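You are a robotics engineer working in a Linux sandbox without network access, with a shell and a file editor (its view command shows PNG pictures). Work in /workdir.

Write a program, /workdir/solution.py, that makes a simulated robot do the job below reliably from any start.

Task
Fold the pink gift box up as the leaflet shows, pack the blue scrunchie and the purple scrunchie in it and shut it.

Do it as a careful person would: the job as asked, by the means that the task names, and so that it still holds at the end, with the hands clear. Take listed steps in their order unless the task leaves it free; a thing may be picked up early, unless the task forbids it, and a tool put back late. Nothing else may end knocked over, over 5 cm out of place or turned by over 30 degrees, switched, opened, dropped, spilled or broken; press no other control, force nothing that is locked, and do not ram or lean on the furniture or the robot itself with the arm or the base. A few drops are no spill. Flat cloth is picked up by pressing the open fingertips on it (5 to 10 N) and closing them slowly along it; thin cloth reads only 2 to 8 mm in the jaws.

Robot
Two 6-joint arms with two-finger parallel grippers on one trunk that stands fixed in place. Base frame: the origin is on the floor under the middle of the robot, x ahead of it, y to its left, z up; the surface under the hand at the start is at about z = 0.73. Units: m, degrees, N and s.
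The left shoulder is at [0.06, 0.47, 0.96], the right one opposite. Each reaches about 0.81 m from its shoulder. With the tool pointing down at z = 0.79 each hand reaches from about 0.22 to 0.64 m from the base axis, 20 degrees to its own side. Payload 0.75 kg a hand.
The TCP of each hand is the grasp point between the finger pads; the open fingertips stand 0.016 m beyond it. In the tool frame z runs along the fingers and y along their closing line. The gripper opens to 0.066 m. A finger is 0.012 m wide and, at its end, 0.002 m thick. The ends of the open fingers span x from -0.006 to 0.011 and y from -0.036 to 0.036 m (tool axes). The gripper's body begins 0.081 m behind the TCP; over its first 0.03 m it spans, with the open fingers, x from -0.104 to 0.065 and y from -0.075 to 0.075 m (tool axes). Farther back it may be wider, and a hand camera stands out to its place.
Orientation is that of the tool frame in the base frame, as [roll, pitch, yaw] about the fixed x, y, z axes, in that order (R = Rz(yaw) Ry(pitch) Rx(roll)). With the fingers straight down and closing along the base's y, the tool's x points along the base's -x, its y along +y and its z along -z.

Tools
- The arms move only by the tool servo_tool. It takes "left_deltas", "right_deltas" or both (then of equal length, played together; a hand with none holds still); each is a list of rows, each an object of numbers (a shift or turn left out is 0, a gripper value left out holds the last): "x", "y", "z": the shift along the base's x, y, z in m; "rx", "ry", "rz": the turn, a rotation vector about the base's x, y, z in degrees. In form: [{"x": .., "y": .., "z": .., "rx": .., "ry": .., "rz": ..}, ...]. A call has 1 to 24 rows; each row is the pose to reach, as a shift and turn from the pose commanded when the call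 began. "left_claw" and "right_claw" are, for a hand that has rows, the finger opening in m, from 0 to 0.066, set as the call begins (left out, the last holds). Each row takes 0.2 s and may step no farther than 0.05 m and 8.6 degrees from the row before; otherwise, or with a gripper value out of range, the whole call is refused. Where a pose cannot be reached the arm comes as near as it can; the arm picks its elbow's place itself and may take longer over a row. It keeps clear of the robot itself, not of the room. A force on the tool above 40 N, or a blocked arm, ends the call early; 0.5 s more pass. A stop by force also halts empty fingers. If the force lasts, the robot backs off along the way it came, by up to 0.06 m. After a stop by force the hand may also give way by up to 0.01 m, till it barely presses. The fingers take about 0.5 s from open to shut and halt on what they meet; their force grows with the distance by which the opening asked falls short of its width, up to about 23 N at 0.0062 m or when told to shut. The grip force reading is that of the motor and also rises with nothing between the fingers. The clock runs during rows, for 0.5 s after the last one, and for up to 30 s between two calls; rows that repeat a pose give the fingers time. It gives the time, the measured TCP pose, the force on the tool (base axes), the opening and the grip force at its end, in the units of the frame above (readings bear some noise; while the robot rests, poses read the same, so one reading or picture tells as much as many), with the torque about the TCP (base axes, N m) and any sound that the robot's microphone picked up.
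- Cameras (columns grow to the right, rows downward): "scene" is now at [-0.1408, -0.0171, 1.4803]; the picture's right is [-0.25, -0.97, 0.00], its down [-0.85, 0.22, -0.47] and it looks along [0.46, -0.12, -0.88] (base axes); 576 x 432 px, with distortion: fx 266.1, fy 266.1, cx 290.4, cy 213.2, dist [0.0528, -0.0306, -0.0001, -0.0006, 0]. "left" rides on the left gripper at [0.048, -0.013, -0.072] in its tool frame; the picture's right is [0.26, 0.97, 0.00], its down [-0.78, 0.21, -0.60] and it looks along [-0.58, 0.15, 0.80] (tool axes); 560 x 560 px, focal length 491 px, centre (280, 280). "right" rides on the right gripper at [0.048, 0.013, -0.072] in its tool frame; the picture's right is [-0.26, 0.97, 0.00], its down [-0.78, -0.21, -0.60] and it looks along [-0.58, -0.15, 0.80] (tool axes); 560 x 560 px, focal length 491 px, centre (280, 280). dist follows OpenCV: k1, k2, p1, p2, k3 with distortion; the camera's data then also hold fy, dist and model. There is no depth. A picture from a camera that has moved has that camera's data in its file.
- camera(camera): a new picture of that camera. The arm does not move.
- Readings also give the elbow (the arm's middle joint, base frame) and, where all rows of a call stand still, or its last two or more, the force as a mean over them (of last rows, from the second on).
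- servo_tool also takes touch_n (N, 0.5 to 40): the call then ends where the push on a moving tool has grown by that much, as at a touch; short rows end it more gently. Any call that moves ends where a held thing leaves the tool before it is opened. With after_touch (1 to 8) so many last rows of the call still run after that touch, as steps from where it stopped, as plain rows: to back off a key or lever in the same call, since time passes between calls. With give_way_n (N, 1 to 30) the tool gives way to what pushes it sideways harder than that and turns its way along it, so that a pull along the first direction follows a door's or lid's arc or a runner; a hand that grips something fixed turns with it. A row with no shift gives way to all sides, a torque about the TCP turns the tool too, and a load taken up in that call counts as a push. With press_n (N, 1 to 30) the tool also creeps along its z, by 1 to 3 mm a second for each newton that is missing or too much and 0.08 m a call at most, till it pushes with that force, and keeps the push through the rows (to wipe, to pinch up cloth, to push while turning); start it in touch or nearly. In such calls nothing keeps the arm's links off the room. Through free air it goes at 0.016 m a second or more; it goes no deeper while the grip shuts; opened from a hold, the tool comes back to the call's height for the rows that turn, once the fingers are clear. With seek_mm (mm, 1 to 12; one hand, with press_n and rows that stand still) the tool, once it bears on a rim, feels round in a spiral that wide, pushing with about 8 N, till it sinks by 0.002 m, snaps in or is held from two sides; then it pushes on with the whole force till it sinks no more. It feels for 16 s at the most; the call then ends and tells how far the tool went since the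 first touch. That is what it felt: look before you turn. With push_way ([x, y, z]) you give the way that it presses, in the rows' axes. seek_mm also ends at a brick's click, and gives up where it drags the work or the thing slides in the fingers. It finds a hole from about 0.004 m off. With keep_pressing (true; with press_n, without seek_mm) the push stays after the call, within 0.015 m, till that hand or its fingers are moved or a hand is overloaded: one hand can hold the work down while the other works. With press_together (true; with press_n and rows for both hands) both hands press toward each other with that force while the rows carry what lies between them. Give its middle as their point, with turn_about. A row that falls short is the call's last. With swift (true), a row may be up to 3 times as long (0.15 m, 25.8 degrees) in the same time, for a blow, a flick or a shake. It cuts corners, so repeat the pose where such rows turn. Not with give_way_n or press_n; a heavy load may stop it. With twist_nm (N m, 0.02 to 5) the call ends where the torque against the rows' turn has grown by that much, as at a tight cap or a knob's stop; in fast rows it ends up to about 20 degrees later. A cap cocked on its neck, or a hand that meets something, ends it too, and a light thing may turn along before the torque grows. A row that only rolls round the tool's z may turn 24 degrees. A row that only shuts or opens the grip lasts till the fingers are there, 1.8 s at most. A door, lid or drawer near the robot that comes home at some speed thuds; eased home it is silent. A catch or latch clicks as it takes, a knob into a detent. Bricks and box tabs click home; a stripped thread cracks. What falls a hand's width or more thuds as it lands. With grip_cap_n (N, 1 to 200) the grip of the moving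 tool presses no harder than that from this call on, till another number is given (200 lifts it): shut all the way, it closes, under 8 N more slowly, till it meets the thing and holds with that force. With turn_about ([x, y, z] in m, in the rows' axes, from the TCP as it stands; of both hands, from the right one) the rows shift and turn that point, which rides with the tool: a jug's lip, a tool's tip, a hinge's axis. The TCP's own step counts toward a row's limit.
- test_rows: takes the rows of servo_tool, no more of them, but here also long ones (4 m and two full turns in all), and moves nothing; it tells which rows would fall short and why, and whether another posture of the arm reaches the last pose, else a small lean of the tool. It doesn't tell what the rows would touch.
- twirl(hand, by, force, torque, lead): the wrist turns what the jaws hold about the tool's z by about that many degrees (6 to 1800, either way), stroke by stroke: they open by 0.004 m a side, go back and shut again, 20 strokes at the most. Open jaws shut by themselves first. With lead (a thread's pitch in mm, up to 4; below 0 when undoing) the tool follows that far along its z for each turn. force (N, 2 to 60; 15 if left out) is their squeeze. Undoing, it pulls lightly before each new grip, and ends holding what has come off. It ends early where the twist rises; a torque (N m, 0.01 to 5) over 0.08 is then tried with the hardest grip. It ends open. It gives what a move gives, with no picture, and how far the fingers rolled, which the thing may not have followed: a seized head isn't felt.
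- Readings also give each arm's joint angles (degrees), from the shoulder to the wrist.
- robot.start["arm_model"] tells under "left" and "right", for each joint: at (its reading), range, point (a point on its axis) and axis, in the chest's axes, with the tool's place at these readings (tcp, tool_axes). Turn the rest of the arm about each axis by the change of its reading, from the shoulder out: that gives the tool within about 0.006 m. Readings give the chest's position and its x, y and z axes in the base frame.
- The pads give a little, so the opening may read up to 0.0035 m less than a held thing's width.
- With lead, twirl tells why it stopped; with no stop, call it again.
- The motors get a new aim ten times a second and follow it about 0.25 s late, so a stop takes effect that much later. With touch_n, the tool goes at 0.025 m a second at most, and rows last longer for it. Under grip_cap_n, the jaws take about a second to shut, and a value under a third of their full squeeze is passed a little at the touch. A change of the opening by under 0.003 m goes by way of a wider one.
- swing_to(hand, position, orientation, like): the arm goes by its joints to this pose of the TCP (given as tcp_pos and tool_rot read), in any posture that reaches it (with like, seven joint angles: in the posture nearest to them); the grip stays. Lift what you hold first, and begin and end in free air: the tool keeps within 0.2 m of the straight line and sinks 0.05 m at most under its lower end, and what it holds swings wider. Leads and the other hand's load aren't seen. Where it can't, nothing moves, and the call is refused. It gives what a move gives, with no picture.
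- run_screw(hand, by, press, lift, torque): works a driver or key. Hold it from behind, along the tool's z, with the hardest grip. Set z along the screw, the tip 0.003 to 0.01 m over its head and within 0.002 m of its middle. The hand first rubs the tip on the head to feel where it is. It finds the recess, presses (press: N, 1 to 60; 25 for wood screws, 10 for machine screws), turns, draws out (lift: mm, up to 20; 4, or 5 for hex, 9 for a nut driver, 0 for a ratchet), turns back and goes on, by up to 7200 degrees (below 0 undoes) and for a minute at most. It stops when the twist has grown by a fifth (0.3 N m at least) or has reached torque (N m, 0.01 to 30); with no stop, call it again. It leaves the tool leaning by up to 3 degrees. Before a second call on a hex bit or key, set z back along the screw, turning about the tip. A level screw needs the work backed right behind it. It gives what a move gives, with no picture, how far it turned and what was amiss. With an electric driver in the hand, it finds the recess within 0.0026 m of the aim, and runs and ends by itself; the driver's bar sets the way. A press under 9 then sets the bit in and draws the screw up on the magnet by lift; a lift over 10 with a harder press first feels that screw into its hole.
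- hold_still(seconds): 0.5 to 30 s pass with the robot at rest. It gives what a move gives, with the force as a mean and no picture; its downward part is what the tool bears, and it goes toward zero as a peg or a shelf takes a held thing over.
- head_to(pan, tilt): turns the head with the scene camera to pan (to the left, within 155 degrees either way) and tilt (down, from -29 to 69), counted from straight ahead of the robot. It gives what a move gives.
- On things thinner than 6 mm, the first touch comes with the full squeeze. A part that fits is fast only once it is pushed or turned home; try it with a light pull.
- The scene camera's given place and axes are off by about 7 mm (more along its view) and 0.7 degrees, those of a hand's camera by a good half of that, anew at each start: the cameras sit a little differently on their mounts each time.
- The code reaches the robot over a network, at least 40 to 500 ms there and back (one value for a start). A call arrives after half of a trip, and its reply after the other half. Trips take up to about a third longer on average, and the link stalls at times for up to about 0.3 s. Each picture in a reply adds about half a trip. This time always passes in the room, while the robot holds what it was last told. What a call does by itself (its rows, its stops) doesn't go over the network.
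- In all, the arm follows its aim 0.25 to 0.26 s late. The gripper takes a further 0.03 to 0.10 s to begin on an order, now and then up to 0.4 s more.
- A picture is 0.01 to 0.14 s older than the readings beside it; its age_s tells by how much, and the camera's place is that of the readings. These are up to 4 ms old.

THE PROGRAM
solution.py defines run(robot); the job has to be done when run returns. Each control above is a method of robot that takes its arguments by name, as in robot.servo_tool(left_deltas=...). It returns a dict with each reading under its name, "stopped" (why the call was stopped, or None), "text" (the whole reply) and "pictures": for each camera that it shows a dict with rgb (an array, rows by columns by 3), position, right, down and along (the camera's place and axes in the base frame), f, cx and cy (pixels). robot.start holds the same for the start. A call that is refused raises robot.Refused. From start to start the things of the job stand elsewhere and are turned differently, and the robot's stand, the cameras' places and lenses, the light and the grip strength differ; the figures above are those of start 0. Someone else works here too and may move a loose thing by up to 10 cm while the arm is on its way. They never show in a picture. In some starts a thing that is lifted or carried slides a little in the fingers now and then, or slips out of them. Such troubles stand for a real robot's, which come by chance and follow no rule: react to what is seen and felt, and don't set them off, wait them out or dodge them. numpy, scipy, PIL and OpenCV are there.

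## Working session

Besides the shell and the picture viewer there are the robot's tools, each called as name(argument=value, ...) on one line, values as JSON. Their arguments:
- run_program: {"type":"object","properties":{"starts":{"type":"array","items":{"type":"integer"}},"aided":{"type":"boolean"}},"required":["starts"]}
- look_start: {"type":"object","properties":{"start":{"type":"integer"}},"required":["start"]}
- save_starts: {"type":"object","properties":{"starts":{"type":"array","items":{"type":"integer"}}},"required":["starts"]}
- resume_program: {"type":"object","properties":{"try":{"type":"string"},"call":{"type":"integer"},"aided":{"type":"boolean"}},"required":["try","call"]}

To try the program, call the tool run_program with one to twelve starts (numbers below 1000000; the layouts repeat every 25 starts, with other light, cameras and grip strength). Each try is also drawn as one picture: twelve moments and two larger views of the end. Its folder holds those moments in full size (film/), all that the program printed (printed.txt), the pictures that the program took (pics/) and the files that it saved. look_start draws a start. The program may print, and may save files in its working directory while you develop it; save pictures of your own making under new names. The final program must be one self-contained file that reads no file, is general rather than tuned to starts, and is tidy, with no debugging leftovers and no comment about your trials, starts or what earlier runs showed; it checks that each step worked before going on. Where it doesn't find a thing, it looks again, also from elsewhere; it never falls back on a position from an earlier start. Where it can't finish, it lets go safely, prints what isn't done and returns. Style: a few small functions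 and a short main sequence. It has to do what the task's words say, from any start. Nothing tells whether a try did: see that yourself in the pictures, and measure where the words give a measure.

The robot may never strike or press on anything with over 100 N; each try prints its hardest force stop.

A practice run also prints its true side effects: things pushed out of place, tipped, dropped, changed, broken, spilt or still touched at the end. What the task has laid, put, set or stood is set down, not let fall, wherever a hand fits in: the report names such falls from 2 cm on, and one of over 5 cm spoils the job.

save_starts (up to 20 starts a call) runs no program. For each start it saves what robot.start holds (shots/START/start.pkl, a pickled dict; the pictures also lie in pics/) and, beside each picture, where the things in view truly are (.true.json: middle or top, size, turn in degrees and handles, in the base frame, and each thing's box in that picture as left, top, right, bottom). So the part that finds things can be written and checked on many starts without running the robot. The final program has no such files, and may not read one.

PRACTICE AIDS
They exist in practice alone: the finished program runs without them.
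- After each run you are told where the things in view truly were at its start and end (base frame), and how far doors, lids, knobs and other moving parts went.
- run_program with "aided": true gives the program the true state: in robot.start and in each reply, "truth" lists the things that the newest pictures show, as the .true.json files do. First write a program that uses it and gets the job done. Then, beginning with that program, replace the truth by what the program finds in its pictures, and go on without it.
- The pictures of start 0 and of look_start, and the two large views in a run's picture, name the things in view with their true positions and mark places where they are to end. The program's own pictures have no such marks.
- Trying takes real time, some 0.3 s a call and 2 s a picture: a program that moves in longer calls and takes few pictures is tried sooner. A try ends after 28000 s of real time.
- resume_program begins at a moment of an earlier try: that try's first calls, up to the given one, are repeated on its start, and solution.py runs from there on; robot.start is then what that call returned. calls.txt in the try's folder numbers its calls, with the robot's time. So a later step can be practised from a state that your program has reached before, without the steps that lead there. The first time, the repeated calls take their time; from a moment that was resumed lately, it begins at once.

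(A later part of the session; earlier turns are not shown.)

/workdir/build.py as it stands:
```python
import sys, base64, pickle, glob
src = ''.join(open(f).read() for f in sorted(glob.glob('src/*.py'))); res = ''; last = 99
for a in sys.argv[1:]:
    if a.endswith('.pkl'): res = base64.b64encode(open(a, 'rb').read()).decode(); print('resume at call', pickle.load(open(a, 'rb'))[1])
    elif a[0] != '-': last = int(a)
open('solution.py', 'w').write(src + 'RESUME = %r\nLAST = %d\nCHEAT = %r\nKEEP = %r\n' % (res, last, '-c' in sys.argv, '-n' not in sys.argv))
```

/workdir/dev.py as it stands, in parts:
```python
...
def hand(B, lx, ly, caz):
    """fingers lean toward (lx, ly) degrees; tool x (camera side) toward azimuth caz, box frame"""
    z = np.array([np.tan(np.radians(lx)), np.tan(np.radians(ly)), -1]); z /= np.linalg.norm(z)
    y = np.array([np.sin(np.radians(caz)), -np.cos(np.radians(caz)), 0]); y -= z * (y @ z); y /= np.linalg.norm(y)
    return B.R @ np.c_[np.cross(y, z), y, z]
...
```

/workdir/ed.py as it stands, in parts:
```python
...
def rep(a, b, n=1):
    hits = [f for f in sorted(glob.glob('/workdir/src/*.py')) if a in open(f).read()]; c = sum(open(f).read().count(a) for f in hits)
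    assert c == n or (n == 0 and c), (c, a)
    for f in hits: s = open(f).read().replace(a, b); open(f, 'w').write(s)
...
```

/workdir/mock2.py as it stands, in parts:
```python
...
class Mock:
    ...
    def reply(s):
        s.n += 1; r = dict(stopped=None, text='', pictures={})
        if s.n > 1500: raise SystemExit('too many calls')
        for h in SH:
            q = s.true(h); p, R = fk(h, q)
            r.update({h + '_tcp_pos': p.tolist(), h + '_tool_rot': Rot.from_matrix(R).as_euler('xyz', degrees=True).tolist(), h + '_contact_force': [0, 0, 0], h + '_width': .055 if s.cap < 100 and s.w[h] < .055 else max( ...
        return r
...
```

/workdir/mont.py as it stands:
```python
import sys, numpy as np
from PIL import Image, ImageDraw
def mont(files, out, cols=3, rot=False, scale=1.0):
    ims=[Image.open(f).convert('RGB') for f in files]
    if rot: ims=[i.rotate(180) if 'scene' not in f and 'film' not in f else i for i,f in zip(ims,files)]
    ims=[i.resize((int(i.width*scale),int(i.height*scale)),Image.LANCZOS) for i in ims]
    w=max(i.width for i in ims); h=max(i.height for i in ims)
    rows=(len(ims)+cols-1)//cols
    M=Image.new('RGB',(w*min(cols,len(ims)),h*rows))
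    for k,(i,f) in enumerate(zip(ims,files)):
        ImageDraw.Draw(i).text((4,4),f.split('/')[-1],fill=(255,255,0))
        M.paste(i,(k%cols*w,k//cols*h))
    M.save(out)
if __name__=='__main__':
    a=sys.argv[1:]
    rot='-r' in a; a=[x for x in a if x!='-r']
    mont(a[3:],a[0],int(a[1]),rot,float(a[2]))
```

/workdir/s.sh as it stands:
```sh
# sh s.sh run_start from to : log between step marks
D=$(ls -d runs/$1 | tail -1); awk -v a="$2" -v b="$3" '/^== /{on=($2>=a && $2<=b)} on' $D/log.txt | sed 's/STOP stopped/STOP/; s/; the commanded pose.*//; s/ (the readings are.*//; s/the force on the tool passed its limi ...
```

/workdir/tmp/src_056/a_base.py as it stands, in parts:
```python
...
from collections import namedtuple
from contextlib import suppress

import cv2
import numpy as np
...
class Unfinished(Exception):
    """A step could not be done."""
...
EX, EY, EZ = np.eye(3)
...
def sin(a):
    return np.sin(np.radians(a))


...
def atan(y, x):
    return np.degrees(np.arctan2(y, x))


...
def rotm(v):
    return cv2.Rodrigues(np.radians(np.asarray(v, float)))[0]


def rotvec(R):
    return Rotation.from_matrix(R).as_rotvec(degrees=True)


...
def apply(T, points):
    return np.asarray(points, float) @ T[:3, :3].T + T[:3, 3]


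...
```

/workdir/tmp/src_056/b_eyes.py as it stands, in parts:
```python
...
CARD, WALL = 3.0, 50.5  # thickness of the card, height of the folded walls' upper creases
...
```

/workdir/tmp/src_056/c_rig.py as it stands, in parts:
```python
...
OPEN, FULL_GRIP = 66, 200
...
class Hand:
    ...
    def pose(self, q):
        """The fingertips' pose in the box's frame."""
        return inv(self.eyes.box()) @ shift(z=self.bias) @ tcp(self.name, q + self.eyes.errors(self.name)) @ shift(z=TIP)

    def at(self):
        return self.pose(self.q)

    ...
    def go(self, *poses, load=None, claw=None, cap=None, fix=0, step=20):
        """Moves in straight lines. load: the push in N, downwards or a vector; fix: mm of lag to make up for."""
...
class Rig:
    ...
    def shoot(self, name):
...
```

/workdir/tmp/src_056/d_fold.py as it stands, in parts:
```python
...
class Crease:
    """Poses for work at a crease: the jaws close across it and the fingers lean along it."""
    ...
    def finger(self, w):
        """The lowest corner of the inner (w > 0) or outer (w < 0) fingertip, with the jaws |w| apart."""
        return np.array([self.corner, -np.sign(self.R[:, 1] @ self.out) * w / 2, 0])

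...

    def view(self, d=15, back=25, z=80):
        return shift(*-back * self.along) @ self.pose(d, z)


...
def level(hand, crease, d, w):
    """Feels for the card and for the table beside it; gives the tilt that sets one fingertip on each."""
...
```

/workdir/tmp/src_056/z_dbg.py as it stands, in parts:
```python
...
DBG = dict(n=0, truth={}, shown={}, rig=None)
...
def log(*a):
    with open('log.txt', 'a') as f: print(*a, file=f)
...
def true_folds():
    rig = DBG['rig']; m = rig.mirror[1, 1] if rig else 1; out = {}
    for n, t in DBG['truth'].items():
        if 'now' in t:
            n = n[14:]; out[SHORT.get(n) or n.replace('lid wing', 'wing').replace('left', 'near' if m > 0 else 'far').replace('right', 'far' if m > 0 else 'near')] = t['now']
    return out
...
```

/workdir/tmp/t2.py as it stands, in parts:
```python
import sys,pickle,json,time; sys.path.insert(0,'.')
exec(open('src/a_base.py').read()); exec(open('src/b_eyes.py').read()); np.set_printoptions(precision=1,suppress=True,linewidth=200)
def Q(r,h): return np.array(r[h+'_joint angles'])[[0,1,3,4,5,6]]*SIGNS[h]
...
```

```bash
cd /workdir; cat > src/y_exp.py <<'E'
def tr(tag, hand, crease, w):
    A = hand.at(); R = A[:3, :3]
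    tilt = rotvec(R @ crease.R.T) @ crease.axis
    i, o = apply(A, crease.finger(hand.width)), apply(A, crease.finger(-hand.width))
    log(DBG['n'], tag, 'tilt %.1f' % tilt, 'in d%.1f z%.1f' % ((i - crease.origin) @ crease.out, i[2]), 'out d%.1f z%.1f' % ((o - crease.origin) @ crease.out, o[2]),
        'w%.1f' % hand.width, 'F', hand.force, 'g%.1f' % hand.rig.reply[hand.real + '_grip_force'], {k: round(v, 1) for k, v in true_folds().items() if k in ('far wing', 'lid', 'back')})

def crimp(hand, crease, length, push, last=33, inset=17, gap=5):
    w = min(OPEN, length + gap + inset)
    d = length + gap - w
    even = level(hand, crease, d, w)
    for lift, cap in ((-0.4, 9), (-0.4, 13)):
        tilt = even + atan(lift, w)
        hand.go(crease.pose(d, 10, tilt, w), load=0, claw=w)
        hand.go(*[crease.pose(d, CARD, tilt, w)] * 2, load=6); tr('down', hand, crease, w); hand.rig.shoot(hand.name)
        hand.go(*[crease.pose(d, CARD, tilt, w - gap - 1)] * 3, load=9, claw=w - 20, cap=cap); tr('shut', hand, crease, w); hand.rig.shoot(hand.name)
        hand.go(*[crease.pose(d, CARD, tilt + t, w - gap - 2) for t in np.arange(0.4, 3.3, 0.4)], load=push); tr('ramp', hand, crease, w); hand.rig.shoot(hand.name)
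        for tilt in (5, 9, 14, 19, 24, last):
            hand.go(crease.pose(d, CARD + 0.06 * tilt, tilt, hand.width), claw=w - 26 if tilt > 20 else None); tr('t%d' % tilt, hand, crease, w)
            if tilt in (5, 14): hand.rig.shoot(hand.name)
            held = hand.width > hand.claw + 2
            if not held:
                break
        hand.go(crease.pose(d, CARD + 0.06 * tilt, tilt, hand.width), load=2)
        hand.go(crease.pose(d, 9, tilt, w - 6), crease.pose(d, 11, tilt, w), crease.pose(d, 12, 3, w),
                load=0, claw=w, cap=FULL_GRIP)
        if true_folds()['far wing'] > 8: break
    raise Unfinished('exp')
E
python3 build.py runs/056_start56/mark6.pkl
```

```text
resume at call 308
```

resume_program(try="056_start56", call=308, aided=true)

```text
start 56: the program ran to its end; ended at 635 s after 50 calls; force stops 0; side effects: none; picture: runs/057_start56/film.png
truly, at the start (base frame, m): pink gift box middle [0.414, 0.01, 0.731], turned -24.0 degrees; blue scrunchie middle [0.428, 0.401, 0.739], turned -90.0 degrees; pink gift box inside top [0.415, 0.011, 0.733], turned -24.0 degrees; purple scrunchie middle [0.545, -0.28, 0.739], turned -51.0 degrees; pink gift box left lid wing middle [0.393, 0.21, 0.731], turned to 0.0 degrees (shut 90.0, open 0.0); pink gift box left back ear middle [0.348, 0.135, 0.731], turned to 0.0 degrees (shut 90.0, open 0.0); pink gift box inner wall middle [0.356, -0.122, 0.731], turned to -0.0 degrees (shut 90.0, open 0.0); pink gift box wall top middle [0.367, -0.097, 0.731], turned to -0.0 degrees (shut 90.0, open 0.0); pink gift box front wall middle [0.378, -0.072, 0.731], turned to -0.0 degrees (shut 90.0, open 0.0); pink gift box lid middle [0.484, 0.167, 0.731], turned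 to -0.0 degrees (shut 90.0, open 0.0); pink gift box back wall middle [0.45, 0.091, 0.731], turned to -0.0 degrees (shut 90.0, open 0.0); pink gift box left front ear middle [0.276, -0.028, 0.731], turned to -0.0 degrees (shut 90.0, open 0.0); pink gift box lid flap middle [0.516, 0.239, 0.731], turned to 0.0 degrees (shut 90.0, open 0.0); pink gift box left side middle [0.312, 0.055, 0.731], turned to -0.0 degrees (shut 90.0, open 0.0); pink gift box right front ear middle [0.479, -0.118, 0.731], turned to -0.0 degrees (shut 90.0, open 0.0); pink gift box right side middle [0.516, -0.035, 0.731], turned to -0.0 degrees (shut 90.0, open 0.0)
truly, at the end (base frame, m): pink gift box middle [0.376, -0.038, 0.732], turned 3.0 degrees; blue scrunchie middle [0.428, 0.401, 0.739], turned -90.0 degrees; pink gift box inside top [0.376, -0.036, 0.733], turned 3.0 degrees; purple scrunchie middle [0.545, -0.28, 0.739], turned -51.0 degrees; pink gift box lid flap middle [0.364, 0.213, 0.732], turned to 0.4 degrees (shut 90.0, open 0.0); blue shorts middle [0.401, 0.621, 0.748], its own corners (two of the hem, then the upper outer ends) [[0.413, 0.738, 0.76], [0.401, 0.59, 0.731], [0.39, 0.664, 0.732], [0.453, 0.692, 0.766]], the middle of its top edge [0.447, 0.714, 0.732], 30% lying open; pink gift box left lid wing middle [0.268, 0.132, 0.732], turned to 0.5 degrees (shut 90.0, open 0.0); pink gift box lid middle [0.368, 0.134, 0.731], turned to 0.1 degrees (shut 90.0, open 0.0); pink gift box wall top middle [0.379, -0.099, 0.781], turned to 81.5 degrees (shut 90.0, open 0.0); pink gift box front wall middle [0.379, -0.102, 0.756], turned to 89.5 degrees (shut 90.0, open 0.0); pink gift box inner wall middle [0.379, -0.095, 0.757], turned to 97.6 degrees (shut 90.0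, open 0.0); pink gift box right lid wing middle [0.468, 0.142, 0.732], turned to 0.3 degrees (shut 90.0, open 0.0); pink gift box left side middle [0.289, -0.042, 0.756], turned to 88.9 degrees (shut 90.0, open 0.0); pink gift box back wall middle [0.372, 0.051, 0.732], turned to -0.1 degrees (shut 90.0, open 0.0); pink gift box right side middle [0.463, -0.034, 0.756], turned to 88.9 degrees (shut 90.0, open 0.0); pink gift box right back ear middle [0.433, 0.024, 0.757], turned to 94.0 degrees (shut 90.0, open 0.0)
truly, parts that move: pink gift box left lid wing turns from 90 (shut) to 0 (open) degrees: 0 at the start, 0 to 0.5 on the way, 0.5 at the end; pink gift box left back ear turns from 90 (shut) to 0 (open) degrees: 0 at the start, -76.1 to 172 on the way, 93.8 at the end; pink gift box inner wall turns from 90 (shut) to 0 (open) degrees: -0 at the start, -0 to 154.9 on the way, 97.6 at the end; pink gift box wall top turns from 90 (shut) to 0 (open) degrees: -0 at the start, -0.2 to 83 on the way, 81.5 at the end; pink gift box front wall turns from 90 (shut) to 0 (open) degrees: -0 at the start, -0.2 to 90.6 on the way, 89.5 at the end; pink gift box lid turns from 90 (shut) to 0 (open) degrees: -0 at the start, -0.2 to 0.2 on the way, 0.1 at the end; pink gift box back wall turns from 90 (shut) to 0 (open) degrees: -0 at the start, -0.7 to 0.2 on the way, -0.1 at the end; pink gift box left front ear turns from 90 (shut) to 0 (open) degrees: -0 at the start, -77.2 to 172 on the way, 89.6 at the end
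Stopped (Unfinished: exp). Not done: the wings, the flap, the back wall, the scrunchies, the lid.
```

```bash
cd /workdir; D=$(ls -d runs/* | tail -1); echo $D; cat $D/log.txt | cut -c1-190; ls $D/pics | grep png | tr '\n' ' '
```

```text
runs/057_start56
== 6 the wings call 308
310 look l [102 0 0] jump [-1 -1 -1] sd1.2 [371 -32 2] err[-6 1 -0] fw:0/0 top=82 front=90 inner=97 nfe=90 ffe=90 fbe=94 ns=89 fs=89
315 pin r[-1 2 1] w0.0 F12 nbe=94
317 look l [101 0 0] jump [-1 1 0] sd1.2 [370 -32 1] err[-7 2 -1] nbe:86/94 
  felt 0.4 bias 1.6
  felt 0.6 bias 1.2
325 down tilt -2.6 in d-18.0 z3.1 out d44.8 z0.3 w62.8 F [ 3.  -1.2 14. ] g0.0 {'far wing': 0.2, 'lid': 0.1, 'back': -0.1}
327 shut tilt -2.6 in d-16.6 z3.0 out d42.3 z0.4 w58.9 F [10.1 -5.5 11.5] g5.8 {'far wing': 0.2, 'lid': 0.1, 'back': -0.1}
329 ramp tilt 0.1 in d-16.5 z3.0 out d38.5 z3.1 w55.0 F [11.7 -7.7 13.3] g8.3 {'far wing': 3.9, 'lid': 0.1, 'back': -0.1}
331 t5 tilt 4.8 in d-16.3 z3.0 out d38.1 z7.5 w54.6 F [10.1 -6.5 13.7] g8.3 {'far wing': 9.4, 'lid': 0.1, 'back': -0.1}
333 t9 tilt 8.2 in d-16.1 z2.9 out d26.0 z9.0 w42.5 F [ 3.6 -4.2 16. ] g0.0 {'far wing': 0.4, 'lid': 0.1, 'back': -0.1}
337 down tilt -3.0 in d-16.7 z3.5 out d44.4 z0.3 w61.2 F [-2.2  0.9 16.2] g0.0 {'far wing': 0.4, 'lid': 0.1, 'back': -0.1}
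339 shut tilt -2.8 in d-12.8 z2.9 out d38.6 z0.4 w51.5 F [ 7.5 -3.  10.6] g11.8 {'far wing': 0.4, 'lid': 0.1, 'back': -0.1}
341 ramp tilt 0.5 in d-12.8 z3.0 out d38.3 z3.5 w51.1 F [14.5 -7.9 13. ] g11.3 {'far wing': 4.7, 'lid': 0.1, 'back': -0.1}
343 t5 tilt 5.4 in d-13.0 z2.9 out d37.5 z7.7 w50.7 F [15.3 -7.3 10.6] g13.6 {'far wing': 10.1, 'lid': 0.1, 'back': -0.1}
345 t9 tilt 8.3 in d-12.7 z3.0 out d28.9 z9.1 w42.1 F [10.1 -6.1 13. ] g0.0 {'far wing': 0.3, 'lid': 0.1, 'back': -0.1}
UNFINISHED Unfinished('exp') the wings
358 END 
353_right.png 355_left.png 362_left.png 372_left.png 374_left.png 376_left.png 378_left.png 384_left.png 386_left.png 388_left.png 390_left.png 405_scene.png 
```

```bash
cd /workdir; P=runs/057_start56/pics; python3 mont.py tmp/m.png 4 0.8 $P/372_left.png $P/374_left.png $P/376_left.png $P/378_left.png $P/384_left.png $P/386_left.png $P/388_left.png $P/390_left.png
```

```text
(no output)
```

View /workdir/tmp/m.png

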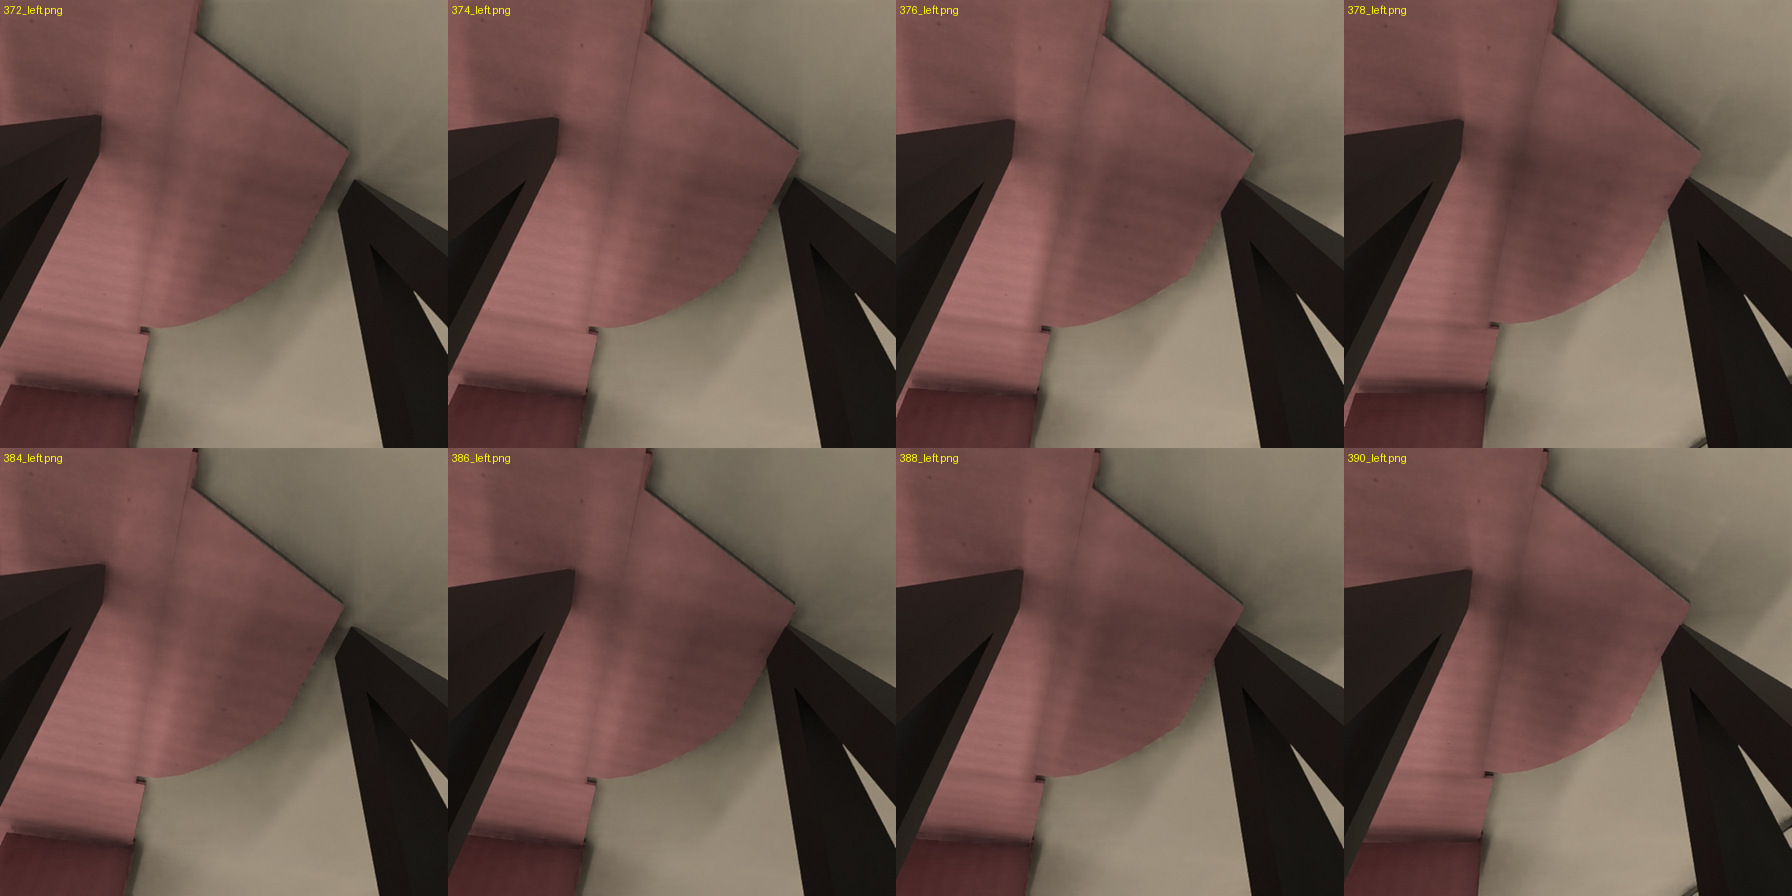

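```bash
cd /workdir; cat > src/y_exp.py <<'E'
def tr(hand, crease):
    A = hand.at(); R = A[:3, :3]; v = rotvec(R @ crease.R.T)
    i, o = apply(A, crease.finger(hand.width)), apply(A, crease.finger(-hand.width)); th = true_folds()['far wing']
    return 't%.1f/%.1f c%.1f y%.1f,%.1f w%.0f' % (v @ crease.axis, th, o[2] - 40.6 * sin(th), i[1] - crease.origin[1], o[1] - crease.origin[1], hand.width)

def crimp(hand, crease, length, push, last=33, inset=17, gap=5):
    for V in VARIANTS:
        v = dict(lean=5.5, y=198, inset=17, cap=9, push=22, yaw=0, lift=-0.4); v.update(V)
        crease = Crease((82, v['y']), (1, 0), (0, -1), v['lean']); crease.R = rotm(EZ * v['yaw']) @ crease.R
        w = min(OPEN, length + gap + v['inset']); d = length + gap - w
        even = level(hand, crease, d, w); out = []
        tilt = even + atan(v['lift'], w)
        hand.go(crease.pose(d, 10, tilt, w), load=0, claw=w)
        hand.go(*[crease.pose(d, CARD, tilt, w)] * 2, load=6)
        hand.go(*[crease.pose(d, CARD, tilt, w - gap - 1)] * 3, load=9, claw=w - 20, cap=v['cap']); out.append(tr(hand, crease))
        hand.go(*[crease.pose(d, CARD, tilt + t, w - gap - 2) for t in np.arange(0.4, 3.3, 0.4)], load=v['push']); out.append(tr(hand, crease))
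        for tilt in (3, 5.5, 8, 10.5):
            hand.go(crease.pose(d, CARD + 0.06 * tilt, tilt, hand.width)); out.append(tr(hand, crease))
            if hand.width < hand.claw + 2: break
        log(V, ' | '.join(out))
        hand.go(crease.pose(d, CARD + 0.06 * tilt, tilt, hand.width), load=2)
        hand.go(crease.pose(d, 9, tilt, w - 6), crease.pose(d, 11, tilt, w), crease.pose(d, 12, 3, w), load=0, claw=w, cap=FULL_GRIP)
    raise Unfinished('exp')
VARIANTS = [{}, dict(cap=6), dict(lean=12), dict(lean=-4), dict(y=184), dict(yaw=4), dict(yaw=-4), dict(push=15), dict(inset=8), dict(inset=0)]
E
python3 build.py runs/056_start56/mark6.pkl
```

```text
resume at call 308
```

resume_program(try="056_start56", call=308, aided=true)

```text
start 56: the program ran to its end; ended at 793 s after 175 calls; force stops 0; side effects: none; picture: runs/058_start56/film.png
truly, at the start (base frame, m): pink gift box middle [0.414, 0.01, 0.731], turned -24.0 degrees; blue scrunchie middle [0.428, 0.401, 0.739], turned -90.0 degrees; pink gift box inside top [0.415, 0.011, 0.733], turned -24.0 degrees; purple scrunchie middle [0.545, -0.28, 0.739], turned -51.0 degrees; pink gift box left lid wing middle [0.393, 0.21, 0.731], turned to 0.0 degrees (shut 90.0, open 0.0); pink gift box left back ear middle [0.348, 0.135, 0.731], turned to 0.0 degrees (shut 90.0, open 0.0); pink gift box inner wall middle [0.356, -0.122, 0.731], turned to -0.0 degrees (shut 90.0, open 0.0); pink gift box wall top middle [0.367, -0.097, 0.731], turned to -0.0 degrees (shut 90.0, open 0.0); pink gift box front wall middle [0.378, -0.072, 0.731], turned to -0.0 degrees (shut 90.0, open 0.0); pink gift box lid middle [0.484, 0.167, 0.731], turned to -0.0 degrees (shut 90.0, open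 0.0); pink gift box back wall middle [0.45, 0.091, 0.731], turned to -0.0 degrees (shut 90.0, open 0.0); pink gift box left front ear middle [0.276, -0.028, 0.731], turned to -0.0 degrees (shut 90.0, open 0.0); pink gift box lid flap middle [0.516, 0.239, 0.731], turned to 0.0 degrees (shut 90.0, open 0.0); pink gift box left side middle [0.312, 0.055, 0.731], turned to -0.0 degrees (shut 90.0, open 0.0); pink gift box right front ear middle [0.479, -0.118, 0.731], turned to -0.0 degrees (shut 90.0, open 0.0); pink gift box right side middle [0.516, -0.035, 0.731], turned to -0.0 degrees (shut 90.0, open 0.0)
truly, at the end (base frame, m): pink gift box middle [0.382, -0.033, 0.732], turned 6.0 degrees; blue scrunchie middle [0.428, 0.401, 0.739], turned -90.0 degrees; pink gift box inside top [0.382, -0.031, 0.733], turned 6.0 degrees; purple scrunchie middle [0.545, -0.28, 0.739], turned -51.0 degrees; pink gift box lid flap middle [0.355, 0.217, 0.732], turned to 0.4 degrees (shut 90.0, open 0.0); blue shorts middle [0.401, 0.621, 0.748], its own corners (two of the hem, then the upper outer ends) [[0.413, 0.738, 0.76], [0.401, 0.59, 0.731], [0.39, 0.664, 0.732], [0.453, 0.692, 0.766]], the middle of its top edge [0.447, 0.714, 0.732], 30% lying open; pink gift box lid middle [0.363, 0.138, 0.732], turned to 0.0 degrees (shut 90.0, open 0.0); pink gift box left lid wing middle [0.263, 0.13, 0.732], turned to 0.7 degrees (shut 90.0, open 0.0); pink gift box wall top middle [0.389, -0.093, 0.781], turned to 81.0 degrees (shut 90.0, open 0.0); pink gift box front wall middle [0.389, -0.097, 0.756], turned to 89.5 degrees (shut 90.0, open 0.0); pink gift box right lid wing middle [0.462, 0.152, 0.733], turned to 5.3 degrees (shut 90.0, open 0.0); pink gift box inner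 wall middle [0.388, -0.09, 0.757], turned to 98.0 degrees (shut 90.0, open 0.0); pink gift box right front ear middle [0.446, -0.087, 0.757], turned to 89.6 degrees (shut 90.0, open 0.0); pink gift box left side middle [0.296, -0.042, 0.756], turned to 88.8 degrees (shut 90.0, open 0.0); pink gift box back wall middle [0.372, 0.055, 0.732], turned to -0.0 degrees (shut 90.0, open 0.0); pink gift box right back ear middle [0.435, 0.032, 0.757], turned to 93.9 degrees (shut 90.0, open 0.0)
truly, parts that move: pink gift box left lid wing turns from 90 (shut) to 0 (open) degrees: 0 at the start, 0 to 0.7 on the way, 0.7 at the end; pink gift box left back ear turns from 90 (shut) to 0 (open) degrees: 0 at the start, 0 to 93.9 on the way, 93.7 at the end; pink gift box inner wall turns from 90 (shut) to 0 (open) degrees: -0 at the start, -0 to 98 on the way, 98 at the end; pink gift box wall top turns from 90 (shut) to 0 (open) degrees: -0 at the start, -0 to 81.6 on the way, 81 at the end; pink gift box front wall turns from 90 (shut) to 0 (open) degrees: -0 at the start, -0 to 89.5 on the way, 89.5 at the end; pink gift box lid turns from 90 (shut) to 0 (open) degrees: -0 at the start, -0 to 0.2 on the way, 0 at the end; pink gift box back wall turns from 90 (shut) to 0 (open) degrees: -0 at the start, -0.2 to -0 on the way, -0 at the end; pink gift box left front ear turns from 90 (shut) to 0 (open) degrees: -0 at the start, -0 to -0 on the way, -0 at the end
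Stopped (Unfinished: exp). Not done: the wings, the flap, the back wall, the scrunchies, the lid.
```

```bash
cd /workdir; D=$(ls -d runs/* | tail -1); echo $D; grep -v "felt" $D/log.txt | cut -c1-260
```

```text
runs/058_start56
== 6 the wings call 308
310 look l [99 0 0] jump [-1 -1 -1] sd1.2 [371 -32 2] err[-6 1 -0] nbe:86/94 fw:0/0 top=82 front=90 inner=97 fbe=94 ns=89 fs=89 nbe=94 ffe=90
315 pin r[-1 2 1] w0.0 F11 
317 look l [100 0 0] jump [-1 1 0] sd1.2 [371 -32 1] err[-6 2 -1] nbe:86/94 
{} t-2.7/0.2 c0.2 y0.1,0.2 w55 | t0.1/4.0 c0.1 y0.4,0.7 w54 | t2.8/7.6 c0.2 y0.3,0.5 w54 | t5.1/9.9 c0.7 y0.4,0.7 w54 | t7.2/0.4 c7.9 y0.6,0.6 w43
{'cap': 6} t-2.6/0.4 c0.2 y0.7,0.8 w55 | t0.3/4.3 c0.3 y0.8,0.9 w55 | t2.8/7.7 c0.0 y0.9,1.1 w55 | t5.0/10.1 c0.6 y0.9,1.1 w55 | t7.1/0.6 c7.8 y1.0,1.0 w44
{'lean': 12} t-2.6/0.6 c-0.2 y0.7,0.7 w55 | t0.3/4.4 c-0.1 y0.6,0.9 w53 | t2.7/7.7 c-0.1 y0.8,1.0 w53 | t5.3/11.1 c0.0 y0.9,1.3 w52 | t7.9/14.6 c-0.2 y1.2,1.6 w52 | t9.9/17.2 c-0.1 y1.2,1.7 w52
{'lean': -4} t-2.8/2.5 c-1.6 y3.0,3.1 w54 | t-0.2/5.9 c-1.7 y3.1,3.2 w51 | t3.0/10.0 c-1.7 y3.0,3.1 w51 | t5.3/12.9 c-1.7 y3.0,3.1 w51 | t7.9/16.2 c-1.7 y3.2,3.3 w50 | t10.4/19.6 c-1.6 y3.3,3.4 w50
{'y': 184} t-2.7/4.6 c-3.0 y0.2,0.4 w55 | t0.4/8.7 c-3.1 y0.3,0.5 w52 | t2.9/11.9 c-2.9 y0.5,0.7 w51 | t5.2/14.9 c-2.9 y0.5,0.6 w51 | t7.7/18.2 c-2.9 y0.7,0.9 w51 | t10.3/21.7 c-2.9 y1.1,1.3 w51
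{'yaw': 4} t-2.9/5.9 c-4.2 y1.3,5.0 w53 | t-0.2/9.2 c-4.0 y1.5,4.8 w45 | t3.2/13.0 c-4.0 y2.6,6.4 w45 | t5.6/15.7 c-4.0 y3.1,6.9 w45 | t8.0/18.6 c-3.8 y4.1,8.0 w45 | t10.3/21.3 c-3.7 y5.0,9.1 w45
{'yaw': -4} t-2.7/6.3 c-4.2 y0.8,-2.9 w54 | t-0.0/9.8 c-4.3 y0.6,-2.7 w50 | t2.7/13.4 c-4.1 y0.9,-2.5 w49 | t5.4/16.8 c-4.2 y0.9,-2.5 w49 | t8.0/19.9 c-4.1 y1.3,-2.1 w49 | t10.6/23.1 c-4.0 y1.1,-2.3 w49
{'push': 15} t-2.6/7.2 c-4.8 y0.5,0.6 w57 | t-0.2/9.5 c-3.9 y0.5,0.5 w49 | t2.4/12.8 c-3.9 y0.6,0.6 w48 | t5.0/15.9 c-3.8 y0.7,0.6 w48 | t7.9/19.6 c-3.8 y0.8,0.7 w48 | t10.1/22.2 c-4.0 y1.0,0.9 w48
{'inset': 8} t-3.1/7.5 c-4.5 y1.4,1.3 w41 | t-0.3/10.6 c-4.9 y1.5,1.6 w41 | t2.5/13.6 c-4.8 y1.7,1.7 w41 | t4.9/16.1 c-4.7 y1.5,1.5 w41 | t7.5/18.7 c-4.7 y1.7,1.7 w41 | t10.3/21.7 c-4.6 y1.8,1.8 w40
{'inset': 0} t-4.3/0.0 c0.3 y0.7,0.8 w30 | t-1.2/0.0 c2.1 y1.0,1.3 w30 | t3.0/0.0 c4.1 y1.0,1.2 w27
UNFINISHED Unfinished('exp') the wings
483 END fw=5
```

```bash
cd /workdir; sed -i 's/for tilt in (3, 5.5, 8, 10.5):/for tilt in (3, 5.5, 6.5):/; s/^VARIANTS = .*/VARIANTS = [dict(lean=0), dict(lean=-5), dict(lean=-12), dict(y=184), dict(lean=8.5), dict(lean=20), dict(lean=12), dict(yaw=4), dict(yaw=-4), {}]/' src/y_exp.py; sed -i 's/^        v = dict(lean=5.5/        hand.inspect(Crease((82, 198), (1, 0), (0, -1), 5.5).view(0, 10))\n        v = dict(lean=5.5/' src/y_exp.py
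python3 build.py runs/056_start56/mark6.pkl
```

```text
resume at call 308
```

resume_program(try="056_start56", call=308, aided=true)

```text
start 56: the program ran to its end; ended at 821 s after 197 calls; force stops 0; side effects: none; picture: runs/059_start56/film.png
truly, at the start (base frame, m): pink gift box middle [0.414, 0.01, 0.731], turned -24.0 degrees; blue scrunchie middle [0.428, 0.401, 0.739], turned -90.0 degrees; pink gift box inside top [0.415, 0.011, 0.733], turned -24.0 degrees; purple scrunchie middle [0.545, -0.28, 0.739], turned -51.0 degrees; pink gift box left lid wing middle [0.393, 0.21, 0.731], turned to 0.0 degrees (shut 90.0, open 0.0); pink gift box left back ear middle [0.348, 0.135, 0.731], turned to 0.0 degrees (shut 90.0, open 0.0); pink gift box inner wall middle [0.356, -0.122, 0.731], turned to -0.0 degrees (shut 90.0, open 0.0); pink gift box wall top middle [0.367, -0.097, 0.731], turned to -0.0 degrees (shut 90.0, open 0.0); pink gift box front wall middle [0.378, -0.072, 0.731], turned to -0.0 degrees (shut 90.0, open 0.0); pink gift box lid middle [0.484, 0.167, 0.731], turned to -0.0 degrees (shut 90.0, open 0.0); pink gift box back wall middle [0.45, 0.091, 0.731], turned to -0.0 degrees (shut 90.0, open 0.0); pink gift box left front ear middle [0.276, -0.028, 0.731], turned to -0.0 degrees (shut 90.0, open 0.0); pink gift box lid flap middle [0.516, 0.239, 0.731], turned to 0.0 degrees (shut 90.0, open 0.0); pink gift box left side middle [0.312, 0.055, 0.731], turned to -0.0 degrees (shut 90.0, open 0.0); pink gift box right front ear middle [0.479, -0.118, 0.731], turned to -0.0 degrees (shut 90.0, open 0.0); pink gift box right side middle [0.516, -0.035, 0.731], turned to -0.0 degrees (shut 90.0, open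 0.0)
truly, at the end (base frame, m): pink gift box middle [0.378, -0.035, 0.732], turned 5.0 degrees; blue scrunchie middle [0.428, 0.401, 0.739], turned -90.0 degrees; pink gift box inside top [0.378, -0.033, 0.733], turned 5.0 degrees; purple scrunchie middle [0.545, -0.28, 0.739], turned -51.0 degrees; pink gift box lid flap middle [0.358, 0.216, 0.732], turned to 0.3 degrees (shut 90.0, open 0.0); blue shorts middle [0.401, 0.621, 0.748], its own corners (two of the hem, then the upper outer ends) [[0.413, 0.738, 0.76], [0.401, 0.59, 0.731], [0.39, 0.664, 0.732], [0.453, 0.692, 0.766]], the middle of its top edge [0.447, 0.714, 0.732], 30% lying open; pink gift box left lid wing middle [0.264, 0.132, 0.732], turned to 0.6 degrees (shut 90.0, open 0.0); pink gift box lid middle [0.364, 0.137, 0.731], turned to 0.0 degrees (shut 90.0, open 0.0); pink gift box wall top middle [0.383, -0.096, 0.781], turned to 81.0 degrees (shut 90.0, open 0.0); pink gift box front wall middle [0.384, -0.099, 0.756], turned to 89.5 degrees (shut 90.0, open 0.0); pink gift box inner wall middle [0.383, -0.092, 0.757], turned to 98.1 degrees (shut 90.0, open 0.0); pink gift box right lid wing middle [0.464, 0.148, 0.732], turned to 0.8 degrees (shut 90.0, open 0.0); pink gift box right front ear middle [0.441, -0.091, 0.757], turned to 89.6 degrees (shut 90.0, open 0.0); pink gift box left side middle [0.292, -0.042, 0.756], turned to 88.8 degrees (shut 90.0, open 0.0); pink gift box back wall middle [0.371, 0.054, 0.732], turned to -0.0 degrees (shut 90.0, open 0.0); pink gift box right back ear middle [0.433, 0.029, 0.757], turned to 93.9 degrees (shut 90.0, open 0.0)
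truly, parts that move: pink gift box left lid wing turns from 90 (shut) to 0 (open) degrees: 0 at the start, 0 to 0.6 on the way, 0.6 at the end; pink gift box left back ear turns from 90 (shut) to 0 (open) degrees: 0 at the start, 0 to 93.9 on the way, 93.7 at the end; pink gift box inner wall turns from 90 (shut) to 0 (open) degrees: -0 at the start, -0 to 98.1 on the way, 98.1 at the end; pink gift box wall top turns from 90 (shut) to 0 (open) degrees: -0 at the start, -0 to 81.6 on the way, 81 at the end; pink gift box front wall turns from 90 (shut) to 0 (open) degrees: -0 at the start, -0 to 89.5 on the way, 89.5 at the end; pink gift box lid turns from 90 (shut) to 0 (open) degrees: -0 at the start, -0 to 0.2 on the way, 0 at the end; pink gift box back wall turns from 90 (shut) to 0 (open) degrees: -0 at the start, -0.2 to -0 on the way, -0 at the end; pink gift box left front ear turns from 90 (shut) to 0 (open) degrees: -0 at the start, -0 to -0 on the way, -0 at the end
Stopped (Unfinished: exp). Not done: the wings, the flap, the back wall, the scrunchies, the lid.
```

```bash
cd /workdir; D=$(ls -d runs/* | tail -1); echo $D; grep -v " look" $D/log.txt | cut -c1-260
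```

```text
runs/059_start56
== 6 the wings call 308
315 pin r[0 1 1] w0.0 F12 
  felt 0.4 bias 1.6
  felt 0.2 bias 1.2
{'lean': 0} t-3.0/0.2 c0.3 y0.5,0.3 w53 | t0.2/4.4 c-0.0 y0.4,0.3 w51 | t3.1/8.1 c0.0 y0.6,0.6 w51 | t5.6/11.2 c0.1 y0.7,0.7 w51 | t6.5/12.3 c0.0 y0.9,0.9 w51
  felt 0.2 bias 1.2
  felt 0.6 bias 1.0
{'lean': -5} t-2.5/0.1 c0.3 y1.1,1.3 w57 | t0.3/4.1 c-0.1 y1.0,1.2 w55 | t2.7/7.4 c-0.1 y0.9,1.1 w54 | t5.2/10.8 c-0.1 y1.2,1.4 w54 | t6.2/12.1 c-0.2 y1.3,1.5 w54
  felt -0.1 bias 1.0
  felt 0.7 bias 1.1
{'lean': -12} t-2.6/0.2 c0.5 y1.1,1.1 w53 | t0.5/4.1 c0.4 y1.1,1.1 w52 | t3.0/7.4 c0.3 y1.2,1.2 w52 | t5.6/10.7 c0.2 y1.2,1.1 w51 | t6.5/11.8 c0.3 y1.2,1.1 w51
  felt 0.1 bias 1.1
  felt 0.7 bias 1.0
{'y': 184} t-2.5/0.2 c0.4 y-0.0,-0.0 w55 | t0.5/4.5 c0.2 y0.3,0.3 w55 | t2.6/7.4 c0.3 y0.4,0.5 w55 | t5.2/9.2 c1.4 y0.6,0.6 w55 | t5.9/0.6 c7.0 y0.3,0.3 w44
  felt 0.4 bias 1.0
  felt 0.3 bias 0.6
{'lean': 8.5} t-2.6/0.6 c-0.1 y1.0,0.9 w56 | t0.1/3.9 c0.1 y1.2,1.7 w53 | t3.1/7.9 c-0.2 y1.2,1.7 w52 | t5.2/10.7 c0.0 y1.3,1.8 w52 | t6.1/11.8 c0.0 y1.4,1.8 w52
  felt 0.1 bias 0.6
  felt 0.7 bias 0.5
{'lean': 20} t-2.7/0.1 c0.5 y1.0,1.1 w55 | t0.7/4.4 c0.4 y0.8,1.0 w53 | t2.7/7.2 c0.3 y1.2,1.4 w53 | t5.1/10.4 c0.4 y1.3,1.5 w53 | t6.4/12.2 c0.3 y1.4,1.6 w53
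  felt -0.1 bias 0.5
  felt 0.4 bias 0.7
{'lean': 12} t-2.6/0.1 c0.5 y1.3,1.3 w55 | t0.3/4.1 c0.1 y1.5,1.7 w52 | t3.2/7.9 c0.2 y1.9,2.2 w52 | t5.1/10.4 c-0.1 y2.2,2.6 w52 | t6.5/12.1 c0.3 y2.4,2.8 w51
  felt -0.3 bias 0.7
  felt 0.8 bias 0.9
{'yaw': 4} t-2.4/0.3 c0.4 y2.2,6.1 w56 | t0.3/4.2 c0.3 y2.1,6.1 w55 | t2.6/7.4 c0.2 y2.0,6.0 w55 | t5.2/10.9 c0.1 y2.2,6.1 w55 | t6.2/12.4 c0.2 y2.4,6.3 w55
  felt 0.2 bias 0.9
  felt 0.7 bias 0.7
{'yaw': -4} t-2.6/0.2 c0.3 y1.2,-2.6 w55 | t0.4/1.4 c2.5 y1.4,-1.6 w55 | t2.4/1.0 c4.0 y1.5,-1.2 w42
  felt 0.0 bias 0.7
  felt 0.5 bias 0.7
{} t-2.6/1.0 c-0.6 y0.8,1.0 w56 | t0.1/4.6 c-0.4 y1.1,1.3 w54 | t2.7/8.1 c-0.4 y1.1,1.2 w53 | t5.3/0.8 c6.9 y1.1,1.4 w51 | t5.7/0.8 c6.4 y1.2,1.3 w42
UNFINISHED Unfinished('exp') the wings
505 END 
```

```bash
cd /workdir; rm src/y_exp.py; cat > tmp/e1.py <<'E'
from ed import *
rep('src/d_fold.py', '''    def view(self, d=15, back=25, z=80):''', '''    def toed_in(self, angle):
        """The same with the hand turned, so that the outer fingertip meets an edge with its lowest corner."""
        turned = copy(self)
        turned.R = rotm(angle * np.sign(self.corner) * np.cross(self.along, self.out)) @ self.R
        return turned

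    def view(self, d=15, back=25, z=80):''')
rep('src/d_fold.py', '''    d = length + gap - w
    even = level(hand, crease, d, w)
    for lift in (-0.4, -1.2, 0.4):
        tilt = even + atan(lift, w)
''', '''    d, crease = length + gap - w, crease.toed_in(2)
    even = level(hand, crease, d, w)
    for lift in (-0.4, -1.2, 0.4):
        tilt, crease = even + atan(lift, w), crease.toed_in(2)
''')
rep('src/a_base.py', 'from contextlib import suppress\n', 'from contextlib import suppress\nfrom copy import copy\n')
E
cat ed.py; PYTHONPATH=. python3 tmp/e1.py; for d in runs/056_*; do echo "$d $(awk '/^== /{if(p!="")printf "%d ", $NF-p; p=$NF} /END/{printf "%d", $1-p}' $d/log.txt) | raised $(grep -c ' raised' $d/log.txt) eased $(grep -c ' eased' $d/log.txt) held $(grep -c ' held [lr]' $d/log.txt) swept $(grep -c swept $d/log.txt) ear $(grep -c ' ear ' $d/log.txt) shoved $(grep -c shoved $d/log.txt) drags $(grep -c '^drag' $d/log.txt) lifted $(grep -c lifted $d/log.txt) over $(grep -c ' over ' $d/log.txt)"; done
```

```text
import glob
def rep(a, b, n=1):
    hits = [f for f in sorted(glob.glob('/workdir/src/*.py')) if a in open(f).read()]; c = sum(open(f).read().count(a) for f in hits)
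    assert c == n or (n == 0 and c), (c, a)
    for f in hits: s = open(f).read().replace(a, b); open(f, 'w').write(s)
def swap(start, end, new):
    """replace from start up to (not including) end"""
    f = [f for f in sorted(glob.glob('/workdir/src/*.py')) if start in open(f).read()]; assert len(f) == 1, (f, start); s = open(f[0]).read(); assert s.count(start) == 1, start
    a = s.index(start); b = s.index(end, a + 1) if end else len(s); open(f[0], 'w').write(s[:a] + new + s[b:])
runs/056_start51 21 20 98 89 47 59 95 53 23 50 41 | raised 1 eased 1 held 2 swept 4 ear 4 shoved 2 drags 6 lifted 3 over 1
runs/056_start52 21 2 85 87 61 59 84 60 23 48 41 | raised 1 eased 1 held 2 swept 4 ear 4 shoved 2 drags 5 lifted 2 over 1
runs/056_start56 21 2 86 87 47 63 203 | raised 1 eased 1 held 2 swept 2 ear 4 shoved 1 drags 2 lifted 0 over 0
runs/056_start62 26 20 85 87 54 65 84 53 23 48 41 | raised 1 eased 1 held 2 swept 4 ear 4 shoved 2 drags 4 lifted 3 over 1
runs/056_start67 26 2 85 87 47 63 95 53 23 48 41 | raised 1 eased 1 held 2 swept 4 ear 4 shoved 2 drags 5 lifted 2 over 1
runs/056_start69 26 20 85 87 51 74 84 53 23 48 41 | raised 1 eased 3 held 2 swept 4 ear 4 shoved 2 drags 4 lifted 3 over 1
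runs/056_start71 21 20 86 76 47 47 87 53 23 48 41 | raised 1 eased 1 held 1 swept 4 ear 4 shoved 2 drags 3 lifted 3 over 1
runs/056_start73 21 2 86 89 51 47 95 53 23 48 41 | raised 1 eased 1 held 1 swept 4 ear 4 shoved 2 drags 5 lifted 2 over 1Traceback (most recent call last):
  File "/workdir/tmp/e1.py", line 2, in <module>
    rep('src/d_fold.py', '''    def view(self, d=15, back=25, z=80):''', '''    def toed_in(self, angle):
    ~~~^^^^^^^^^^^^^^^^^^^^^^^^^^^^^^^^^^^^^^^^^^^^^^^^^^^^^^^^^^^^^^^^^^^^^^^^^^^^^^^^^^^^^^^^^^^^^^^^^^
            """The same with the hand turned, so that the outer fingertip meets an edge with its lowest corner."""
            ^^^^^^^^^^^^^^^^^^^^^^^^^^^^^^^^^^^^^^^^^^^^^^^^^^^^^^^^^^^^^^^^^^^^^^^^^^^^^^^^^^^^^^^^^^^^^^^^^^^^^^
    ...<3 lines>...
    
    
        def view(self, d=15, back=25, z=80):''')
        ^^^^^^^^^^^^^^^^^^^^^^^^^^^^^^^^^^^^^^^^
  File "/workdir/ed.py", line 4, in rep
    assert c == n or (n == 0 and c), (c, a)
           ^^^^^^^^^^^^^^^^^^^^^^^^
AssertionError: (0, 'src/d_fold.py')
```

```bash
cd /workdir; for s in 69 71; do echo "--- $s"; sh s.sh 056_start$s 1 1 | cut -c1-110; sh s.sh 056_start$s 9 10 | cut -c1-110| grep -v "tuck"; done
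```

```text
--- 69
== 1 clearing the table call 28
scene blue [ 529.  -391.4] [ 531. -397.  -26.]
clear blue {'place': array([ 529. , -391.4]), 'spot': None}
scene purple [389.7 178.3] [393. 177. -90.]
clear purple {'place': array([389.7, 178.3]), 'spot': array([576, 184])}
  reaching left [389.7 178.3] 0 10 2
left purple [388.5 180.1]
  reaching left [388.5 180.1] 0 10 2
39  lifted l[-0 -0 -1] w54.4 F-6 
  reaching left [576 184] 15 20 2
44  set down l[-0 2 -1] w62.4 F4 
scene purple [577.4 183. ] [580. 180. -61.]
clear purple {'place': array([577.4, 183. ]), 'spot': None}
== 9 the scrunchies call 505
search True (437, 2, 0) [379.2 -45.3  -0.1]
scene blue [ 528.1 -390.4] [ 531. -397.  -26.]
scene purple [574.3 183.1] [580. 180. -61.]
  reaching right [ 528.1 -390.4] 0 20 1
right blue [ 533.3 -391.2]
  reaching right [ 533.3 -391.2] 0 20 0
519  lifted r[-0 -1 -0] w56.0 F-6 
524  set down r[-1 -1 0] w64.0 F4 
search True (453, 3, 0) [379.5 -45.3  -0. ]
scene blue [414.5 -44.9] [417. -47. -36.]
scene purple [574.2 182.8] [580. 180. -61.]
  reaching left [574.2 182.8] 0 10 2
left purple [576.1 181.9]
  reaching left [576.1 181.9] 0 10 2
540  lifted l[-0 -1 -2] w56.0 F-5 
545  set down l[-1 -1 0] w64.0 F3 
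search True (449, 1, 0) [373.2 -45.4   0.4]
scene blue [412.1 -45.5] [413. -48. -35.]
scene purple [341.4 -39.9] [ 343.  -42. -119.]
== 10 the lid call 553
555 look l [62 1 0] j[-0 1 -0] [373 -45 1] err[-3 2 1] back:31/33 nbe:87/94 
557 look r [94 0 3] j[1 -3 -1] [373 -44 1] err[-3 3 1] nbe:87/94 
561 pin r[1 -1 1] w0.0 F15 
566  over l[1 -1 3] w44.8 F8 r[1 1 1] w0.0 F12 lid=45 back=91
583  pressed l[3 -2 2] w44.0 F4 r[-3 -4 -6] w0.0 F6 lid=93 flap=88
590 look r [103 0 0] j[0 1 1] [373 -44 0] err[-3 5 0] back:88/88 lid:92/92 nbe=91 back=88
594 END 
--- 71
== 1 clearing the table call 23
scene blue [543.1 459.3] [544. 461.  12.]
clear blue {'place': array([543.1, 459.3]), 'spot': None}
scene purple [ 337.5 -208.8] [ 334. -208.  138.]
clear purple {'place': array([ 337.5, -208.8]), 'spot': array([ 580, -188])}
  reaching right [ 337.5 -208.8] 0 0 5
right purple [ 336.2 -209. ]
  reaching right [ 336.2 -209. ] 0 0 5
34  lifted r[0 1 0] w55.5 F-6 
  reaching right [ 580 -188] 0 10 2
39  set down r[-1 -1 -1] w63.5 F-0 
scene purple [ 582.4 -186.5] [ 578. -187.  124.]
clear purple {'place': array([ 582.4, -186.5]), 'spot': None}
== 9 the scrunchies call 462
search True (443, 1, 0) [379.2 -42.7  -0.2]
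scene blue [539. 464.] [544. 461.  12.]
scene purple [ 579.3 -182.3] [ 578. -187.  124.]
  reaching left [539. 464.] -15 20 2
left blue [538.3 465.1]
  reaching left [538.3 465.1] -15 20 2
476  lifted l[0 -1 -1] w56.1 F-6 
481  set down l[-1 -1 -2] w64.2 F2 
search True (452, 2, 0) [370.8 -43.   -0.3]
scene blue [340.7 -37.8] [341. -41. -63.]
scene purple [ 579.  -182.5] [ 578. -187.  124.]
  reaching right [ 579.  -182.5] -15 20 2
right purple [ 580.7 -181.4]
  reaching right [ 580.7 -181.4] -15 20 2
497  lifted r[1 1 -2] w55.2 F-6 
502  set down r[-1 1 1] w63.2 F1 
search True (445, 2, 0) [372.1 -41.7  -0.3]
scene blue [343.9 -36.4] [342. -40. -63.]
scene purple [404.7 -37.8] [404. -42. 109.]
== 10 the lid call 510
512 look l [61 0 1] j[-1 -1 -1] [372 -41 -0] err[0 1 1] back:32/34 nbe:87/95 fbe:88/95 
514 look r [89 0 2] j[1 -2 -1] [372 -41 -0] err[0 1 1] nbe:87/95 fbe:88/95 
518 pin r[4 -1 1] w0.0 F14 
523  over l[1 -0 3] w44.3 F7 r[3 1 1] w0.0 F13 lid=45 back=91
540  pressed l[3 -2 1] w44.3 F4 r[-2 -4 -6] w0.0 F8 lid=93 flap=88
547 look r [104 0 0] j[1 1 1] [372 -41 -0] err[-0 4 1] back:88/88 lid:92/92 nbe=91 back=88 fbe=92
551 END 
```

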